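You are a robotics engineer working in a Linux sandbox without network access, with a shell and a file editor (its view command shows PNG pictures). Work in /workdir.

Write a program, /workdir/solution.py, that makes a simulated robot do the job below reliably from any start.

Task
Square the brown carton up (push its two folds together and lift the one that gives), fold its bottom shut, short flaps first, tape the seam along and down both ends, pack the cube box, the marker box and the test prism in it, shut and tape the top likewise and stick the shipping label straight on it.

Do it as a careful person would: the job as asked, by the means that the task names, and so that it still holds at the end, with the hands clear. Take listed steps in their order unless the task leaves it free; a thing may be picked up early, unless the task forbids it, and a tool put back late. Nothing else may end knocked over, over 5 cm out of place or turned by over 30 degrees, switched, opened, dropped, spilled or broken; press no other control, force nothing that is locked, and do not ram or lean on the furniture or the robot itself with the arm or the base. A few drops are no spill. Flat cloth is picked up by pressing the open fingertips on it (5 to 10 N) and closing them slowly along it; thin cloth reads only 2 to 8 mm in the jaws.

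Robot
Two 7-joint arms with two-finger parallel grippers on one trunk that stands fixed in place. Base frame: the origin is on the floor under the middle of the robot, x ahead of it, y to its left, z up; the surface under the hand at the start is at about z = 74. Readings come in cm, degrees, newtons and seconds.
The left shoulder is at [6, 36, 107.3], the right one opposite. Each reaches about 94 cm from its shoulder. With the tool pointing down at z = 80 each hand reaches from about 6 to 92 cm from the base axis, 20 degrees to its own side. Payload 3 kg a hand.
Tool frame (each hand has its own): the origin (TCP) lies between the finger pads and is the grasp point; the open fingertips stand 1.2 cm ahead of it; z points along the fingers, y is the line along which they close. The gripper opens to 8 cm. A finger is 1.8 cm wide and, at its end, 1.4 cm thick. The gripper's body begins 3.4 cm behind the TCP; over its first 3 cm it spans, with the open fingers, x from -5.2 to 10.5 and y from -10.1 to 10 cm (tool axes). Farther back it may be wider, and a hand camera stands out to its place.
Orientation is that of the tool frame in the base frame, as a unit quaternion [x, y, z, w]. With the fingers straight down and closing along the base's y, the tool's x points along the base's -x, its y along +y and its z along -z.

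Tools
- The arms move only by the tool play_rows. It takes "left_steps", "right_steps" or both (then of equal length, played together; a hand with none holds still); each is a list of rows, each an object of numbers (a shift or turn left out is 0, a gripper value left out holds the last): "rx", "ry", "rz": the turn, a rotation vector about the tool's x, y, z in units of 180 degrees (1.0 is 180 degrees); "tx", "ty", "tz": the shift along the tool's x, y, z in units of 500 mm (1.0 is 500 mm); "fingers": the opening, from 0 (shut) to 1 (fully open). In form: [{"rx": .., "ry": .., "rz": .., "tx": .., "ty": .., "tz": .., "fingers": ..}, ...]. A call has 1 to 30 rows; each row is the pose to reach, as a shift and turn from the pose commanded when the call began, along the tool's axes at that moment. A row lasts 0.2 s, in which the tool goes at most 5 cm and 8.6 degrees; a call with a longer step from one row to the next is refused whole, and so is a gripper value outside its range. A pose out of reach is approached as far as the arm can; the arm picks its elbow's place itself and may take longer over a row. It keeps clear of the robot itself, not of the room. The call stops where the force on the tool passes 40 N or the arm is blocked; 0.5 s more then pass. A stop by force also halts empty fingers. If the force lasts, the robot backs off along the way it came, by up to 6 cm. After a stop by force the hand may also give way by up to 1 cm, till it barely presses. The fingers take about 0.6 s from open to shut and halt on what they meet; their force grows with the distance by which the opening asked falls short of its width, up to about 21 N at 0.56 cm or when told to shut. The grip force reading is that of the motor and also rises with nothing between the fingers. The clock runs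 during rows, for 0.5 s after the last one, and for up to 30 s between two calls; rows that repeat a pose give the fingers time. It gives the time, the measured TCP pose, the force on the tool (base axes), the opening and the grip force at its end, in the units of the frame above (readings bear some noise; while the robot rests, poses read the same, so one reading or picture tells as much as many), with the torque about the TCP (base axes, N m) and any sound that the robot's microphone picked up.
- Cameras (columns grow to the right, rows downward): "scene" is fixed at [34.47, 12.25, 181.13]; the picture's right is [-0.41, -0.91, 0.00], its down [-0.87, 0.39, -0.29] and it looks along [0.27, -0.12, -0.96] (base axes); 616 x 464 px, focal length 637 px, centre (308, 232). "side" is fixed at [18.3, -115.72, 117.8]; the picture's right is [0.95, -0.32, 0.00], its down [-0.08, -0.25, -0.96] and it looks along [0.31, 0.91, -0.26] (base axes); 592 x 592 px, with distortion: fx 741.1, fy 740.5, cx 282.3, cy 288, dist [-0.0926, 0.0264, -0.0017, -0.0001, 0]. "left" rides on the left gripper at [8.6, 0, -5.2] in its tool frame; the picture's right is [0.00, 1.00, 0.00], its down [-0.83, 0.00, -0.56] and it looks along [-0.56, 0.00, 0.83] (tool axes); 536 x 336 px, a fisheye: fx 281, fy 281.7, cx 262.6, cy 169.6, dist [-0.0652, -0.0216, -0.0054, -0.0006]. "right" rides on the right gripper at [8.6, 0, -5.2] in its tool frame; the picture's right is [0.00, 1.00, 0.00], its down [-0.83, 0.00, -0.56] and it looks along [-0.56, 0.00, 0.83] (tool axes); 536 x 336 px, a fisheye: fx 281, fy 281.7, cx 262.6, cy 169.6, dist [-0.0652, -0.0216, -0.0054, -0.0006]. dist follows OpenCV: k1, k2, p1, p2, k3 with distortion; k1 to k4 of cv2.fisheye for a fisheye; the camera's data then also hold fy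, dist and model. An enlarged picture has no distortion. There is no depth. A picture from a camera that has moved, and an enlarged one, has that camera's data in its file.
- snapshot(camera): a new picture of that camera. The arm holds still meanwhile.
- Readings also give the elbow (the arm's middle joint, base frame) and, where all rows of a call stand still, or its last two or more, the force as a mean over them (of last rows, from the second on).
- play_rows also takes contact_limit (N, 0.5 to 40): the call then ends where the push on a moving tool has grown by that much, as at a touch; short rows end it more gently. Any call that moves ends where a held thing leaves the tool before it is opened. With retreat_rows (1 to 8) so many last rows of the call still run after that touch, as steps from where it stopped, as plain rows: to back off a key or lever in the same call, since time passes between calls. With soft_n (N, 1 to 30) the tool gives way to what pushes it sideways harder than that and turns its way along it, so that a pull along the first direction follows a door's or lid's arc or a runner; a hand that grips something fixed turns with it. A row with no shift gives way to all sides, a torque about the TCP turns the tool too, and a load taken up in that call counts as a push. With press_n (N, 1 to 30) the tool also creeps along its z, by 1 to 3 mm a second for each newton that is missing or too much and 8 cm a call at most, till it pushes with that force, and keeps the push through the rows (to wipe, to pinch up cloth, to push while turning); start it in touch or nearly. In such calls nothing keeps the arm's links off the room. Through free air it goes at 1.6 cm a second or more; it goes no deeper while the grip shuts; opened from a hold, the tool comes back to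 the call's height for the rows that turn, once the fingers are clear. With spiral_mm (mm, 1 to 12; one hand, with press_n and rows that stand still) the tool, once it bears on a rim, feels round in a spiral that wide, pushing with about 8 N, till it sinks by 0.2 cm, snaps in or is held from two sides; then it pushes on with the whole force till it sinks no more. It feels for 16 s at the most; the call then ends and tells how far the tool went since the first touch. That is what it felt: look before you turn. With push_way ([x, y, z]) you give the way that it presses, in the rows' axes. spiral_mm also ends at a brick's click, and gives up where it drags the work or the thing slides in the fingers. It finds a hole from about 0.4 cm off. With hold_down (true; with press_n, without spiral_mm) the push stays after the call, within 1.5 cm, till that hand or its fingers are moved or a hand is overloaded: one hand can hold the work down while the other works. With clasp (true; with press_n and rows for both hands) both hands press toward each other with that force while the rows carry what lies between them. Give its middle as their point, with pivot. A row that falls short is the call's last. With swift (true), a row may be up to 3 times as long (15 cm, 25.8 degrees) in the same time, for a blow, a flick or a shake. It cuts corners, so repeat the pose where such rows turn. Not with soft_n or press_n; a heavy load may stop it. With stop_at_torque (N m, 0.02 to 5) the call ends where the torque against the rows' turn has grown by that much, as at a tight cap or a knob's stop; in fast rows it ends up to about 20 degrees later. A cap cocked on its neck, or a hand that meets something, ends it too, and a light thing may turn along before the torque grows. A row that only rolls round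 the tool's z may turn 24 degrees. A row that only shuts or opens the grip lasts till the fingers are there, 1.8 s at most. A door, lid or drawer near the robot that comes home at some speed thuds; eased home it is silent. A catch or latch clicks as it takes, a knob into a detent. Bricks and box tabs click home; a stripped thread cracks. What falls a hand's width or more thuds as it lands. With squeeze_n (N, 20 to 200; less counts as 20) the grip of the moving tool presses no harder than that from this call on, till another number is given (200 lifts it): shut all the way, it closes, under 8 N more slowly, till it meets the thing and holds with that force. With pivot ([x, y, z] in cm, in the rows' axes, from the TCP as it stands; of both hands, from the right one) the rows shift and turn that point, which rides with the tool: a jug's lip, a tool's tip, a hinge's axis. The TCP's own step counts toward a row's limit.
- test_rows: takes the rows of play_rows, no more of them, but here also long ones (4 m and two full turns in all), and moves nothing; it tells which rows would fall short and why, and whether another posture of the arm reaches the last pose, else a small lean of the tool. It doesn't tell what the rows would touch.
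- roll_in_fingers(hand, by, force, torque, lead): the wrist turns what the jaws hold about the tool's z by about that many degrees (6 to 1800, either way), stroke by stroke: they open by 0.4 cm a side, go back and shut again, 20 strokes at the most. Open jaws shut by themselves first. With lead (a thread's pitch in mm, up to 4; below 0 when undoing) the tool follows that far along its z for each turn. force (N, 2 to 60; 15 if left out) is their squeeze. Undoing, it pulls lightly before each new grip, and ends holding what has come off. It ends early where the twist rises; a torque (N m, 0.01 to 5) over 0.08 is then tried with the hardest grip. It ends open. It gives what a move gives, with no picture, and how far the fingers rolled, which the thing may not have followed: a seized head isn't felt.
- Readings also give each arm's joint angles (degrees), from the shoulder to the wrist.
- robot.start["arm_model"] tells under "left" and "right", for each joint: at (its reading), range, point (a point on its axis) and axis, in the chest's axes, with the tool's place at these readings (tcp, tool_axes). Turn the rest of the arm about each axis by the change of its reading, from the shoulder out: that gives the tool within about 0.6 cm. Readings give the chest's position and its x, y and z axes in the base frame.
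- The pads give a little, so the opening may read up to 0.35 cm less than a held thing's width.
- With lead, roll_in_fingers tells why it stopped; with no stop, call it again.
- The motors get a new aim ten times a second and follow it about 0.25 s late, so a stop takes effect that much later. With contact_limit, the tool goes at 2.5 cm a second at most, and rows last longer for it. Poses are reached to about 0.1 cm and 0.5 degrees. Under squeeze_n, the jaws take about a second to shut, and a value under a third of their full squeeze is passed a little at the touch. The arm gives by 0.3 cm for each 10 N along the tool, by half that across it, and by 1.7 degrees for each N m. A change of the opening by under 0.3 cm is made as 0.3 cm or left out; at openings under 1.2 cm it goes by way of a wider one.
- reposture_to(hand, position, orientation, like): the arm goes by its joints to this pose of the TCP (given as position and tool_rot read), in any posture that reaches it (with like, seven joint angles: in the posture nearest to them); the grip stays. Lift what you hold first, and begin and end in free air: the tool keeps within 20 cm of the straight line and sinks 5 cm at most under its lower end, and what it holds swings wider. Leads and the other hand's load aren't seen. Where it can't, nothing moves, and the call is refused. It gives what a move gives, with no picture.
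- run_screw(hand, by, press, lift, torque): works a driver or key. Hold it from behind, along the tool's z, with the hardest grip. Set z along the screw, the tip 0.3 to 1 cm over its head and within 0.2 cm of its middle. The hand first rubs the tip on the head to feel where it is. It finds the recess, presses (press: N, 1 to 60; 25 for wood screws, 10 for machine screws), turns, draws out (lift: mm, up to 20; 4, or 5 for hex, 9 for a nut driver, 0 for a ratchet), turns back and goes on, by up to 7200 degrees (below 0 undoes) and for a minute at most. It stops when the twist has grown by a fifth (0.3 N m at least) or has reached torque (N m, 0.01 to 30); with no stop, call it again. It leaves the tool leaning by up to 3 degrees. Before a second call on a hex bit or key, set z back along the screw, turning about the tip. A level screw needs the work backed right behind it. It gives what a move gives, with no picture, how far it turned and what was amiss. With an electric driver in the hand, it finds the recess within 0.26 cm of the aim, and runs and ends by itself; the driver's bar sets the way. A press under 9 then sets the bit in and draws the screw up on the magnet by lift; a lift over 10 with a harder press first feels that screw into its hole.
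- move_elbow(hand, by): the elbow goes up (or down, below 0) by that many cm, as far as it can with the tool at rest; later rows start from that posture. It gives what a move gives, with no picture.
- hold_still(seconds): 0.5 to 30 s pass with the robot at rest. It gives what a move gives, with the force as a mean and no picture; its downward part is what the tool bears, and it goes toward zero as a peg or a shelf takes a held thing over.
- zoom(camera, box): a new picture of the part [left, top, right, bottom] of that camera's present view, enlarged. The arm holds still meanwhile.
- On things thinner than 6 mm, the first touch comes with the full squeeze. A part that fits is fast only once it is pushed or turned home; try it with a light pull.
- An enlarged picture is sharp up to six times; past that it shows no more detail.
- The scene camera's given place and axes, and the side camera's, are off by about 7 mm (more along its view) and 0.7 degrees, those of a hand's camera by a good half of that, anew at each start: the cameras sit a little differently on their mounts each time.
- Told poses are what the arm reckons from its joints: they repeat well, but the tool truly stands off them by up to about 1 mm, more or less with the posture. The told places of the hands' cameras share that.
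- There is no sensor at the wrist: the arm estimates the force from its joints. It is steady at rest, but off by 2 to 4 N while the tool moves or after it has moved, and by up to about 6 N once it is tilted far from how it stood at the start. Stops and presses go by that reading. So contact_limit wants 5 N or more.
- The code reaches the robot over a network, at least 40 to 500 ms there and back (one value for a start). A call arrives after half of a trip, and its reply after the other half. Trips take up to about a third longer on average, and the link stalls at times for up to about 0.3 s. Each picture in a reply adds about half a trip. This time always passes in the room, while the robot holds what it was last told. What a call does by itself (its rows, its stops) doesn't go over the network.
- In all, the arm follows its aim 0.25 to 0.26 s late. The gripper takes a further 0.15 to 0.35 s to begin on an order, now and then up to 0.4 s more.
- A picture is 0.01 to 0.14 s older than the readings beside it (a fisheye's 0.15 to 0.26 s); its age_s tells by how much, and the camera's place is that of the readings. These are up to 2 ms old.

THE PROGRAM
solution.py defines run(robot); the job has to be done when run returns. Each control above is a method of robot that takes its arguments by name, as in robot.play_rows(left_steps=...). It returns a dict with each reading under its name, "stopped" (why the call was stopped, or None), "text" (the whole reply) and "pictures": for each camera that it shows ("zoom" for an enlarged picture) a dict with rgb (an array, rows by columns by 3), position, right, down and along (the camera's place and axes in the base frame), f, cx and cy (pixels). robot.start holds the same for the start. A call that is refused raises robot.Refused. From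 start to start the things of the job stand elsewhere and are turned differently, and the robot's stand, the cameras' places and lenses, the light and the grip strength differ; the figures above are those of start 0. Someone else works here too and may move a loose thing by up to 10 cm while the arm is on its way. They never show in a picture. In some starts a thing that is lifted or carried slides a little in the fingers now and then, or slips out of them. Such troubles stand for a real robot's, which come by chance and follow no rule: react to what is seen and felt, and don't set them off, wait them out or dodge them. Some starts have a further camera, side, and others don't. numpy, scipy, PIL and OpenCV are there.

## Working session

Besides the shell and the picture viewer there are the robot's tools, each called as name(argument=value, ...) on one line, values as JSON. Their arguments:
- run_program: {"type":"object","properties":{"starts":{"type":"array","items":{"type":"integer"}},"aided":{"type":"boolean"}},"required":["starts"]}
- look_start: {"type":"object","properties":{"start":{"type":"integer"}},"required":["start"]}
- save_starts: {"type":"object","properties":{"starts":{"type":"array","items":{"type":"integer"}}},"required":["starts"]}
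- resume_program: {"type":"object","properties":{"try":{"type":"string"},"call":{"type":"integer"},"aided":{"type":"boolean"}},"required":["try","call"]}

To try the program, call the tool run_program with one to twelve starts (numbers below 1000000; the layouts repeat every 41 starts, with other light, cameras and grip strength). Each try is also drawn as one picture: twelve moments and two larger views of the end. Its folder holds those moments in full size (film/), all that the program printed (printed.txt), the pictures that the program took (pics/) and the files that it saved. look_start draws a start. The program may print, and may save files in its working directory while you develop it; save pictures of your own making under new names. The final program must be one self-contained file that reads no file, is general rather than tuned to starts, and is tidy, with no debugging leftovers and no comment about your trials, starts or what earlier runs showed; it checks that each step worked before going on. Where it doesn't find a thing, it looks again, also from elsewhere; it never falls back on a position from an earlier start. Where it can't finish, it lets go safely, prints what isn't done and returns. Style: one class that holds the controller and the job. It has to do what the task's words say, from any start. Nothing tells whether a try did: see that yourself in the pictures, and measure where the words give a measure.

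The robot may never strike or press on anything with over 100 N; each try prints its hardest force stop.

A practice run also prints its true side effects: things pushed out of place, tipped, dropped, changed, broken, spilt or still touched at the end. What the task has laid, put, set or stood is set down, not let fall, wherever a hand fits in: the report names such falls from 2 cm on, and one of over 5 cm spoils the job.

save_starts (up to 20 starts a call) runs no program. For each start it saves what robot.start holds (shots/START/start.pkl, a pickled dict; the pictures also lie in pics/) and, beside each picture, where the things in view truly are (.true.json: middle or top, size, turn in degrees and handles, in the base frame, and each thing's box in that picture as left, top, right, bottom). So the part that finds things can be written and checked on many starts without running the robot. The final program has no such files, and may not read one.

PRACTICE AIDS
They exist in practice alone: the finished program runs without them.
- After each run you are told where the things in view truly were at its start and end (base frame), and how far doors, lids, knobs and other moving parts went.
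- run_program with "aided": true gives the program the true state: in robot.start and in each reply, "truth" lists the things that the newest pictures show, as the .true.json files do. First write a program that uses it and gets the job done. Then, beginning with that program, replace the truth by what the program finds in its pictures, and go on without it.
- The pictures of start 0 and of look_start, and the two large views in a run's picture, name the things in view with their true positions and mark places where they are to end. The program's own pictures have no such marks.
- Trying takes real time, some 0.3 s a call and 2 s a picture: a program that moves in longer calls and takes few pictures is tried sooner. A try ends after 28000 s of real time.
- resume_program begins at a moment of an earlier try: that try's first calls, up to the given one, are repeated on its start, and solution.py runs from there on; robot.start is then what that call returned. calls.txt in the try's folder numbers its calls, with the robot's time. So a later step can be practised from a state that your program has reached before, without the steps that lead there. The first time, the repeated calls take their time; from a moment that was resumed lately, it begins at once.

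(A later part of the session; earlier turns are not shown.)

```bash
cd /workdir; for r in 071_start12 071_start30 071_start22 066_start16 066_start4 066_start8; do echo $r; awk '/== (short|short2) call/{on=1} /== (tape|tape2) call/{on=0} on && /## saw/' runs/$r/log.txt | sed -e 's/.* y\(-[0-9.]*\) o\([0-9.]*\) f/y\1 o\2 f/' -e 's/ s0.*w\[/ w[/' | grep -v "f\[[89][0-9]\. .*\]"; done; awk '/== long2 call/,/^460 /' runs/071_start22/log.txt | grep -E "^[0-9]+ play"| sed -e 's/ q\[[^]]*\]//g' | cut -c1-150 | head -5
```

```text
071_start12
y-39.5 o88.6 f[44. 88. 45. 88.] w[88.1] b43,88,44,89 t1,-,1,-0 
y-66.9 o88.4 f[43. 89. 45. 89.] w[88.3] b43,88,44,89 t1,0,-,-0 
y-44.1 o92.0 f[-20.  87. -26.  86.] w[88.2] b-,-,-,- t-26,89,-21,84 
y-43.9 o91.7 f[-45.  88. -47.  89.] w[88.2] b-,-,-,- t-47,89,-45,84 
y-46.0 o91.6 f[-45.  92. -46.  91.] w[88.2] b-,-,-,- t-46,89,-45,84 
y-46.4 o91.2 f[-45.  94. -47.  93.] w[88.2] b-,-,-,- t-46,89,-45,84 
y-46.2 o90.5 f[47. 89. 41. 89.] w[89.0] b-,-,-,- t40,89,44,87 
y-71.3 o91.0 f[45. 89. 37. 89.] w[89.0] b-,-,-,- t35,89,44,87 
071_start30
y-39.5 o88.1 f[46. 88. 49. 88.] w[87.6] b44,89,42,89 t1,-,1,-0 
y-72.2 o87.6 f[44. 88. 43. 88.] w[87.6] b44,89,41,89 t1,0,-,-0 
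y-46.2 o91.6 f[49. 88. 28. 88.] w[88.4] b-,-,-,- t26,88,46,87 
y-46.7 o91.5 f[49. 88. 41. 88.] w[88.4] b-,-,-,- t39,88,46,88 
y-79.1 o92.0 f[48. 89. 35. 89.] w[88.4] b-,90,-,- t34,88,46,88 
071_start22
y-38.2 o88.5 f[46. 88. 43. 88.] w[87.6] b44,89,42,89 t1,-,1,-0 
y-70.2 o87.7 f[44. 89. 42. 88.] w[87.6] b44,89,42,89 t1,-0,-,-0 
y-45.8 o91.4 f[48. 89. 39. 89.] w[88.7] b-,-,-,- t37,88,44,87 
y-75.4 o92.1 f[46. 90. 32. 89.] w[88.7] b-,90,-,- t31,88,44,87 
y-76.1 o91.8 f[71. 90. 91. 90.] w[88.6] b-,-,-,- t50,88,44,88 
066_start16
y-42.0 o89.5 f[47. 88. 47. 88.] w[88.4] b44,88,44,89 t1,-,2,-0 
y-67.6 o88.4 f[44. 88. 45. 90.] w[88.3] b44,88,43,88 t1,0,-,-0 
y-44.8 o91.8 f[48. 88. 35. 89.] w[88.4] b-,-,-,- t33,88,46,88 
y-45.3 o91.8 f[48. 88. 43. 89.] w[88.5] b-,-,-,- t41,88,46,88 
y-73.1 o92.0 f[48. 89. 37. 89.] w[88.5] b-,-,-,- t36,88,45,88 
066_start4
y-43.4 o89.5 f[45. 88. 45. 88.] w[88.8] b44,89,44,88 t1,-,-,-0 
y-69.6 o88.9 f[43. 89. 45. 88.] w[88.7] b44,88,44,88 t1,0,-,-0 
066_start8
y-41.3 o88.9 f[46. 88. 50. 89.] w[87.6] b44,89,43,89 t0,-,2,0 
y-66.4 o88.0 f[44. 89. 44. 90.] w[87.6] b44,89,43,89 t0,0,-,0 
443 play t1087 l[47.4 -6.3 83.2] F[ 1.4  0.1 -0.5] g7.96 r[ 67.  -26.6  83.2] F[ 1.6 -1.4  2.1] g7.96
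444 play t1092 l[53.6 -2.9 83.2] F[ 0.4 -0.5 -1.2] g7.96 r[ 60.8 -30.1  83.3] F[1.1 1.3 0.7] g7.96
445 play t1094 l[52.9 -0.3 92.2] F[ 0.1  0.7 -1.6] g7.96 r[ 61.5 -32.6  92.3] F[ 0.7 -0.1 -0.7] g7.96
460 play t1122 l[52.6 -8.  96. ] F[-0.3 -0.6 -0.9] g7.96 r[ 63.9 -60.   77.2] F[ 1.8 -0.5  1.2] g5.45
```

```bash
cd /workdir; cat > /tmp/b.py <<'E'
import re,sys,numpy as np
for r in sys.argv[1:]:
    L=[l for l in open(f'runs/{r}/log.txt') if l[0]!='#']; rows=[]
    for l in L:
        v=[np.array(x.split(),float) for x in re.findall(r'\[([-\d. ]+)\]',l)[:6]]; g=[float(x) for x in re.findall(r' g([\d.]+)',l)]
        rows.append((int(l.split()[0]),l.split()[1],v,g,' '.join(re.findall(r'rip|snap|stopped',l))))
    for i,(n,k,v,g,s) in enumerate(rows):
        if k=='play' and 4.8<g[0]<5.1 and rows[i-1][3][0]>7 :
            print(r,n,'hold',rows[i+1][2][1],'|',' '.join('%.1f:%.0f%s'%(x[2][3][2],x[2][4][2],''.join(w[0].upper() if w!='stopped' else '!' for w in x[4].split())) for x in rows[i+3:i+22] if x[1]=='play'))
E
python /tmp/b.py 071_start12 071_start30 071_start22 066_start16
```

```text
071_start12 152 hold [-0.6  0.1 13.9] | 94.8:-5 96.7:-3 104.4:-4RR 112.7:-4 111.4:-3!R 111.4:-1 111.4:6RRR 111.4:8 111.4:8 111.4:7 111.4:7RRR 107.6:-4R 99.5:-5 94.2:-4R 104.4:-5 104.5:-5 115.2:-4S 115.2:-4
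071_start12 290 hold [-0.8  1.7  5.1] | 115.0:0 115.0:1 115.0:1 115.0:1 115.0:1 115.0:-0 115.0:1 115.1:1 115.0:1 115.0:1 115.0:0
071_start12 461 hold [-0.3  1.1 10.7] | 94.8:-5 89.1:-4 96.7:-6RSRR 105.0:-5 103.4:-4!R 103.4:-5 103.4:4RRR 103.3:5 103.3:4 103.3:4 103.4:4RRR 99.8:-4R 91.8:-4 86.5:-4RSR 96.8:-5S 96.8:-5 107.5:-4
071_start30 145 hold [-2.9  4.  12.4] | 94.8:-4 96.7:-4 104.4:-5R 112.6:-3 111.1:-0!R 111.1:-1 111.1:5RRR 111.1:5 111.1:5 111.1:4 111.1:5RRR 107.5:-2 99.4:-3R 94.2:-3R 104.4:-4S 104.4:-4 115.2:-5 115.2:-5 115.3:-4
071_start30 408 hold [-1.1  4.1 13. ] | 88.9:-5 96.7:-4RSR 104.9:-4 103.3:-3!R 103.3:-3 103.2:2RRR 103.2:3 103.2:4 103.2:3 103.2:2RRR 99.8:-4 91.7:-4R 86.5:-4RSR 96.6:-6S 96.6:-6 107.4:-5 107.4:-5 107.3:-4
071_start22 160 hold [ 0.9  1.  11.1] | 95.0:-3 96.8:-4 104.6:-4R 112.9:-3 111.1:3R 111.1:4 111.1:-1RR 111.1:0R 111.1:0 111.1:-0 111.2:-3R 107.9:-3 99.9:-3S 94.6:-2R 104.8:-3S 104.8:-3 115.6:-4
071_start22 210 hold [-1.5  3.5 10.3] | 94.7:-3 96.7:-4 104.4:-5 96.7:-4 104.4:-4RR 112.7:-3 111.0:-1!R 111.0:-2 111.0:4RRR 111.0:4 110.9:5 110.9:4 111.0:4RRR 107.5:-2 99.4:-3 94.1:-2 99.4:-4
071_start22 462 hold [-3.1  6.5 26.2] | 89.0:-4 96.7:-4 88.9:-4 96.6:-4RSRSRR 104.9:-2 103.2:1 103.2:1 103.0:-1 103.8:-5 102.7:-2 103.8:-4 102.6:1 103.8:-3S 112.0:-4 111.9:-4 94.7:-4 77.2:-4
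071_start22 516 hold [0.5 1.6 7.6] | 94.7:-4 88.9:-4 96.6:-5RSRR 104.8:-4 103.3:-3!R 103.3:-3 103.2:4RRR 103.2:3 103.2:3 103.2:3 103.2:4RRR 99.8:-2 91.7:-3R 86.5:-3RSR 96.7:-4S 96.7:-4 107.4:-4
066_start16 159 hold [ 0.8  2.8 15. ] | 104.5:-4RR 112.8:-4 111.4:-2!R 111.4:0 111.4:5RRR 111.3:5 111.3:4 111.3:4 111.4:3RRR 107.9:-0 99.8:-4R 94.5:-2R 104.7:-4S 104.7:-4 116.5:-5 116.5:-4
066_start16 221 hold [-0.7  4.2 13.3] | 104.4:-4RR 112.7:-3 111.3:-3!R 111.3:-2 111.3:4RRR 111.3:5 111.3:5 111.3:4 111.3:2RRR 107.7:-4R 99.6:-3 94.5:-1R 104.6:-4S 104.6:-4 116.4:-5 116.4:-3
066_start16 480 hold [ 0.8  3.9 12.2] | 96.6:-5RSRR 105.0:-5 103.4:-4!R 103.5:-4 103.4:7RRR 103.4:7 103.4:6 103.4:6 103.4:6RRR 99.9:-0 91.8:-3R 86.5:-2RSR 96.7:-5S 96.7:-4 108.5:-4 108.5:-2
```

```bash
cd /workdir; wc -l src/*.py; cat mk; ls runs | tail -8
```

```text
   253 src/a_head.py
   240 src/b_vision.py
   319 src/c_robot.py
   378 src/d_look.py
   245 src/e_square.py
   148 src/f_fold.py
   300 src/g_tape.py
   153 src/h_pack.py
   107 src/i_label.py
    22 src/y_run.py
  2165 total
#!/usr/bin/env python
"""./mk [first=STAGE] [last=STAGE] [from=RUNDIR:STAGE] [quiet] [final] [extra.py]"""
import sys,glob,base64,pickle,types
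o=dict(a.split('=') if '=' in a else (a,1) for a in sys.argv[1:])
src=''.join(open(f).read() for f in sorted(glob.glob('/workdir/src/*.py')))
if 'final' not in o:
    st=None
    if 'from' in o:
        d,s=o['from'].split(':'); d=glob.glob(f'/workdir/runs/{d}*')[0]; S=pickle.load(open(f'{d}/state_{s}.pkl','rb'))
        for c in S['camera'].values(): c.rgb=c.rgb*0
        import zlib
        st=base64.b64encode(zlib.compress(pickle.dumps(S))).decode(); print('resume',d.split('/')[-1],'call',S['ncall'])
    src+=open('/workdir/aid.py').read().replace('base64.b64decode(STATE)','__import__("zlib").decompress(base64.b64decode(STATE))')
    src+=f'\nFIRST,LAST,STATE,LOUD,LOUDPLAN,HOVER={o.get("first")!r},{o.get("last")!r},{st!r},{"quiet" not in o},{"plans" in o},{"hover" in o}\n'
    for k in o:
        if k.endswith('.py'): src+=open('/workdir/'+k).read()
compile(src,'solution.py','exec'); open('/workdir/solution.py','w').write(src)
067_start16
068_start16
069_start16
070_start16
071_start12
071_start2
071_start22
071_start30
```

```bash
cd /workdir; cat src/c_robot.py
```

```text
def other(hand):
    return HANDS[hand == "left"]


class CartonJob:
    """The controller of both arms, and the job."""

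    def __init__(self, robot):
        self.robot, self.now = robot, robot.start
        origin, axes = np.array(self.now["chest position"]), np.array(self.now["chest axes"])
        self.arm = {hand: arm_model(self.now["arm_model"][hand], origin, axes) for hand in HANDS}
        self.aim = {hand: self.pose(hand) for hand in HANDS}
        self.camera = {hand: self.camera_of(hand, self.now["pictures"][hand]) for hand in HANDS}
        self.columns = [block(arm.point[0] - 15 * Z, np.eye(3), (16, 16, 44)) for arm in self.arm.values()]
        self.columns.append(block(origin - 20 * X, np.eye(3), (12, 12, 200)))
        self.things = {}
        self.near_edge, self.right_end, self.left_end = 20.0, -90.0, 70.0
        self.gun = self.gun_home = self.carton = self.label = self.leaflet = self.station = self.lying_place = None
        self.items, self.sounds = {}, []
        self.held = dict.fromkeys(HANDS)
        self.lower, self.label_side = OPEN, 1

    # ------------------------------------------------------------ readings and plain moves

    def call(self, control, **arguments):
        reply = getattr(self.robot, control)(**arguments)
        if "left_position" in reply:
            self.now = reply
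        self.sounds += re.findall(r"\w+", " ".join(re.findall(r"heard: (.*)", reply["text"])))
        for hand in HANDS:
            emptied = self.held[hand] != "label" and self.opening(hand) < 1
            told = "the held thing left" in reply["text"] and f"({other(hand)} hand)" not in reply["text"]
            if self.held[hand] and (emptied or told):
                name = self.held[hand]
                self.carry(hand)
                self.aim = {each: self.pose(each) for each in HANDS}
                raise Stopped(f"the {name} slipped out of the hand")
        return reply

    def pose(self, hand):
        return vec(*self.now[hand + "_position"]), Rotation.from_quat(self.now[hand + "_tool_rot"]).as_matrix()

    def joints(self, hand):
        return vec(*self.now[hand + "_joint angles"])

    def force(self, hand):
        return vec(*self.now.get(hand + "_mean force", self.now[hand + "_force"]))

    def opening(self, hand):
        return self.now[hand + "_grip_width"]

    def wait(self, seconds):
        self.call("hold_still", seconds=seconds)

    def try_move(self, step=3.5, swing=7.5, rest=2, options=None, **paths):
        """Take the hands through poses, each with an opening or not; gives the reason if they stopped."""
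        count = max(len(path) for path in paths.values())
        paths = {hand: [self.aim[hand], *path] + [path[-1]] * (count - len(path)) for hand, path in paths.items()}
        rows = {hand: path[1:] + path[-1:] * rest for hand, path in in_steps(paths, step, swing).items()}
        while any(rows.values()):
            size = min(next((i for i, row in enumerate(path[:30]) if angle_between(self.aim[hand][1], row[1]) > 160),
                            min(len(path), 30)) for hand, path in rows.items())
            steps = {hand + "_steps": [self.row(hand, *row) for row in path[:size]] for hand, path in rows.items()}
            try:
                reply = self.call("play_rows", **steps, **(options or {}))
            except self.robot.Refused as refusal:
                return str(refusal)
            trouble = reply["stopped"] or ("a pose is out of reach" if "out of reach" in reply["text"] else None)
            if trouble:
                self.aim.update({hand: self.pose(hand) for hand in (HANDS if reply["stopped"] else rows)})
                brushed = re.search(r"row (\d+) \(\w+ hand\): the held thing left", trouble)
                if not brushed:
                    return trouble
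                size = int(brushed[1])
            else:
                self.aim.update({hand: path[size - 1][:2] for hand, path in rows.items()})
            rows = {hand: path[size:] for hand, path in rows.items()}
        return None

    def move(self, **arguments):
        trouble = self.try_move(**arguments)
        if trouble:
            raise Stopped(f"a move was stopped ({trouble})")

    def attempt(self, action, *arguments, **named):
        """Do an action; if it is stopped, take the hands clear. Tells whether it ran to its end."""
        try:
            action(*arguments, **named)
        except Stopped:
            self.back_off()
            return False
        return True

    def back_off(self):
        """Draw the hands back along their fingers, and up."""
        for hand in HANDS[::-1]:
            position, axes = self.aim[hand]
            if self.held[hand] is None and self.now[hand + "_gripper_force"] > 5:
                self.try_move(**{hand: [(position, axes, min(self.opening(hand) + 2.5, 8))]})
            back, clear = position - 3 * axes[:, 2], TABLE + (38 if self.held[hand] == "tape gun" else 27)
            if position[2] < clear:
                self.try_move(step=1.5, **{hand: [(back, axes), (back + Z * max(clear - back[2], 0), axes)]})

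    def row(self, hand, position, axes, opening=None):
        start, start_axes = self.aim[hand]
        shift = start_axes.T @ (position - start) / 50
        twist = Rotation.from_matrix(start_axes.T @ axes).as_rotvec() / np.pi
        row = dict(zip(("tx", "ty", "tz", "rx", "ry", "rz"), map(float, (*shift, *twist))))
        return row if opening is None else {**row, "fingers": float(opening) / 8}

    def grip(self, **openings):
        self.move(**{hand: [(*self.aim[hand], opening)] for hand, opening in openings.items()})

    def withdraw(self, step=2.5, **shifts):
        self.move(step=step, rest=0, **{hand: [shifted(self.aim[hand], by)] for hand, by in shifts.items()})

    # ------------------------------------------------------------ choosing postures and getting there

    def boxes(self, *without):
        return [box for name, boxes in self.things.items() if name not in without for box in boxes]

    def room_gap(self, hand, q, count=None, past_other=False):
        """Least gap to the room of the first `count` spheres of the arm, for each posture."""
        arm = self.arm[hand]
        balls, radius = arm_balls(arm, q)[..., :count, :], arm.radius[:count]
        gap = np.minimum(self.left_end + 8 - balls[..., 1], balls[..., 2] - TABLE)
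        for box in self.boxes():
            gap = np.minimum(gap, distance_to(balls, box))
        for i, column in enumerate(self.columns):
            first = 7 if i == HANDS.index(hand) else 0
            gap[..., first:] = np.minimum(gap[..., first:], distance_to(balls[..., first:, :], column))
        gap = np.minimum((gap - radius).min(-1), (arm.limits[3, 1] - 8 - q[..., 3]) / 2)
        if count is None:
            own = ball_gap(balls[..., LINK_BALLS + 2:, :], radius[LINK_BALLS + 2:], balls[..., :8, :], radius[:8])
            gap = np.minimum(gap, 2 + own.min((-1, -2)))
        if past_other:
            second = self.arm[other(hand)]
            fixed = arm_balls(second, self.joints(other(hand)))
            gap = np.minimum(gap, ball_gap(balls, radius, fixed, second.radius).min((-1, -2)) - 1.5)
        return gap

    def rate(self, hand, poses, q):
        """The joint traces along the poses from the postures q, and what each costs in room, joint range and speed."""
        arm = self.arm[hand]
        trace, short = follow(arm, q, poses)
        margin = np.minimum(trace - arm.limits[:, 0], arm.limits[:, 1] - trace).min((0, 2))
        speed = np.abs(np.diff(trace, axis=0, prepend=trace[:1])).max((0, 2))
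        gap = self.room_gap(hand, trace, LINK_BALLS).min(0)
        return trace, (np.maximum(4 - gap, 0) ** 2 + np.maximum(4 - margin / 5, 0) ** 2 + np.maximum(speed / 5 - 3, 0) ** 2
                       + 0.06 / (agility(arm, trace).min(0) ** 2 + 0.002) + 100 * np.maximum(short - 0.3, 0)
                       + np.abs(q - self.joints(hand)) @ (1, 1, 1, 0.5, 0.6, 0.5, 0.3) / 150)

    def ways(self, hand, poses, scatter=None):
        """The best joint traces along the poses, and their costs; from any posture, or within `scatter` degrees of the present."""
        arm, now, random = self.arm[hand], self.joints(hand), np.random.default_rng(0)

        def round_about(q, degrees):
            return solve(arm, q + random.normal(0, degrees, q.shape), poses[0], 10)[0]

        if scatter is not None:
            q = np.vstack([now, round_about(np.tile(now, (40, 1)), scatter)]) if scatter else now[None]
            trace, cost = self.rate(hand, poses, q[np.abs(q - now).max(1) <= 2 * scatter])
            best = np.argsort(cost)[:24]
            return trace[:, best], cost[best]
        q = postures(arm, poses[0], now)
        if not len(q):
            return np.tile(now, (len(poses), 1, 1)), vec(1e4)
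        trace, cost = self.rate(hand, poses, q)
        if 7 < cost.min() < 500:
            more = self.rate(hand, poses, round_about(np.repeat(q[np.argsort(cost)[:5]], 12, 0), 7))
            trace, cost = np.hstack([trace, more[0]]), np.hstack([cost, more[1]])
        order = np.argsort(cost)
        best = order[np.sort(np.unique(np.round(trace[0, order] / 24), axis=0, return_index=True)[1])][:24]
        return trace[:, best], cost[best]

    def plan(self, keep=None, **paths):
        """The cost of the best postures from which the hands can follow the paths, and the traces of those postures.

        `keep` tells for a hand within how many degrees of its present posture it has to begin.
        """
        count = max(len(path) for path in paths.values())
        poses = in_steps({hand: list(path) + [path[-1]] * (count - len(path)) for hand, path in paths.items()}, 4.5, 9)
        found = {hand: self.ways(hand, path, (keep or {}).get(hand)) for hand, path in poses.items()}
        if len(found) == 1:
            (hand, (trace, cost)), = found.items()
            return cost[0], {hand: trace[:, 0]}
        (left, left_cost), (right, right_cost) = found["left"], found["right"]
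        some = np.linspace(0, len(left) - 1, min(len(left), 40)).astype(int)
        gap = ball_gap(arm_balls(self.arm["left"], left[some])[:, :, None], self.arm["left"].radius,
                       arm_balls(self.arm["right"], right[some])[:, None], self.arm["right"].radius)
        gap[..., LINK_BALLS:, LINK_BALLS:] = gap[..., LINK_BALLS - 3:, -8:] = gap[..., -8:, LINK_BALLS - 3:] = 99
        cost = left_cost[:, None] + right_cost + np.maximum(5 - gap.min((0, 3, 4)), 0) ** 2
        i, j = np.unravel_index(cost.argmin(), cost.shape)
        return cost[i, j], {"left": left[:, i], "right": right[:, j]}

    def prepare(self, *choices):
        """Bring the hands to the start of the best of these sets of paths; gives its number."""
        plans = [self.plan(**paths) for paths in choices]
        best = int(np.argmin([cost for cost, _ in plans]))
        cost, traces = plans[best]
        if cost > 60:
            raise RuntimeError("the arms have no posture for the next move")
        goals = {hand: trace[0] for hand, trace in traces.items()}
        if len(traces) == 1:
            (hand, trace), = traces.items()
            if self.room_gap(hand, trace, past_other=True).min() < min(3, self.room_gap(hand, trace).min()):
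                self.retire(other(hand))
        self.travel(**goals)
        for hand in goals:
            self.aim[hand] = self.pose(hand)
        return best

    def first_in_reach(self, choices):
        """The first of these sets of paths that the arms follow with ease, or else the best."""
        costs = []
        for paths in choices:
            costs.append(self.plan(**paths)[0])
            if costs[-1] < 20:
                break
        return choices[int(np.argmin(costs))]

    def swing_elbow(self, hand, *moves):
        """With the tool at rest, raise or lower the elbow to where the arm makes the coming moves best."""
        arm = self.arm[hand]
        paths = joined({each: [self.aim[each]] for each in HANDS}, *moves)
        axes, shift = chain(arm, np.array([self.joints(hand), self.plan({hand: 15, other(hand): 0}, **paths)[1][hand][0]]))
        rise = np.diff((axes[:, 3] @ arm.point[3] + shift[:, 3])[:, 2])[0]
        if abs(rise) > 1:
            self.call("move_elbow", hand=hand, by=float(rise))

    def route(self, hand, goal, seed=0):
        """Postures by way of which the arm gets to the goal clear of everything, or None."""
        arm, start, random = self.arm[hand], self.joints(hand), np.random.default_rng(seed)
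        ends = self.room_gap(hand, np.array([start, goal]), past_other=True)
        if ends[1] < min(0.5, self.room_gap(hand, goal[None])[0]):
            return None
        knots = np.linspace(start, goal, 4)[None]
        for scatter in (0, 25, 15, 40, 15, 8)[seed > 0:]:
            knots = np.repeat(knots, 100 if scatter else 1, 0)
            knots[1:, 1:3] += scatter * (random.normal(size=(len(knots) - 1, 2, 7)) * 0.6
                                         + random.normal(size=(len(knots) - 1, 1, 7)) * 0.8) * vec(1, 0.7, 1, 0.7, 1, 1, 1)
            knots[:, 1:3] = np.clip(knots[:, 1:3], arm.limits[:, 0] + 5, arm.limits[:, 1] - 5)
            q = np.concatenate([np.linspace(knots[:, i], knots[:, i + 1], 9, axis=1) for i in range(3)], 1)
            way = np.cumsum(np.abs(np.diff(q, axis=1, prepend=q[:, :1])).max(2), 1)
            wanted = np.minimum(3.5, np.minimum(ends[0] + way / 20, ends[1] + (way[:, -1:] - way) / 20))
            lack = np.maximum(wanted - self.room_gap(hand, q, past_other=True), 0).max(1)
            lack[0] += seed > 0 and scatter == 25
            best = np.argmin(lack * 100 + way[:, -1])
            knots = knots[best:best + 1]
            if lack[best] < 0.5:
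                return knots[0] if scatter else knots[0, ::3]
        return knots[0] if lack[best] < 2 else None

    def travel(self, **goals):
        """Bring the arms into these postures, one after the other; an arm that is in the way makes room first."""
        for order in (list(goals), list(goals)[::-1]):
            if all(self.go_round(hand, goals[hand]) for hand in order):
                return
        for order in (list(goals), list(goals)[::-1]):
            self.retire(other(order[0]))
            if all(self.go_round(hand, goals[hand]) for hand in order):
                return
        raise RuntimeError("an arm finds no clear way")

    def go_round(self, hand, goal):
        """Take the arm to the posture by a clear route, if it has one that the robot accepts."""
        for seed in range(5):
            knots = self.route(hand, goal, seed)
            if knots is None:
                return False
            try:
                for a, b in zip(knots, knots[1:]):
                    self.swing(hand, a, b)
            except self.robot.Refused:
                continue
            return True
        return False

    def swing(self, hand, a, b):
        """Go by the joints from posture a to b, in legs that keep near a straight line."""
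        arm = self.arm[hand]
        points = [tool_pose(arm, q)[0] for q in (a, (a + b) / 2, b)]
        bow = np.linalg.norm(points[1] - (points[0] + points[2]) / 2)
        if bow > 6 or points[1][2] < min(points[0][2], points[2][2]) - 2 or np.abs(b - a)[:6].max() > 80:
            self.swing(hand, a, (a + b) / 2)
            self.swing(hand, (a + b) / 2, b)
        elif np.abs(b - self.joints(hand)).max() > 0.7:
            position, axes = tool_pose(arm, b)
            reply = self.call("reposture_to", hand=hand, position=position.tolist(), like=b.tolist(),
                              orientation=Rotation.from_matrix(axes).as_quat().tolist())
            self.aim[hand] = self.pose(hand)
            if reply["stopped"]:
                raise Stopped(f"an arm was stopped on its way ({reply['stopped']})")

    def lookout(self, hand, target):
        """A pose, out of the other hand's way, whose camera looks at the target."""
        side = unit(vec(-16, 26 if hand == "left" else -26, 0))
        return vec(*target[:2], TABLE + 41) + side * 27, frame(leaning(side, 8), x=side)

    def lookout_posture(self, hand, target):
        arm = self.arm[hand]
        q = postures(arm, self.lookout(hand, target), arm.zero)
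        cost = np.abs(q - arm.zero) @ (1, 1, 1, 0.5, 1, 0.5, 0.3) + 20 * np.maximum(4 - self.room_gap(hand, q), 0) ** 2
        return q[cost.argmin()]

    def retire(self, hand):
        """Take the arm out to its own side."""
        if not self.go_round(hand, self.lookout_posture(hand, vec(58, 5 if hand == "left" else -25, 0))):
            raise RuntimeError(f"the {hand} arm finds no way back")

    def carry(self, hand, name=None, balls=()):
        """Note what the hand holds, with spheres (place in the tool frame, radius) that cover it."""
        arm = self.arm[hand]
        self.held[hand] = name
        for i, (at, radius) in enumerate((list(balls) + HAND_BALLS[-8:])[:8]):
            arm.ball[i - 8], arm.radius[i - 8] = arm.tcp + arm.tool @ at, radius
        self.things.pop(name, None)
```

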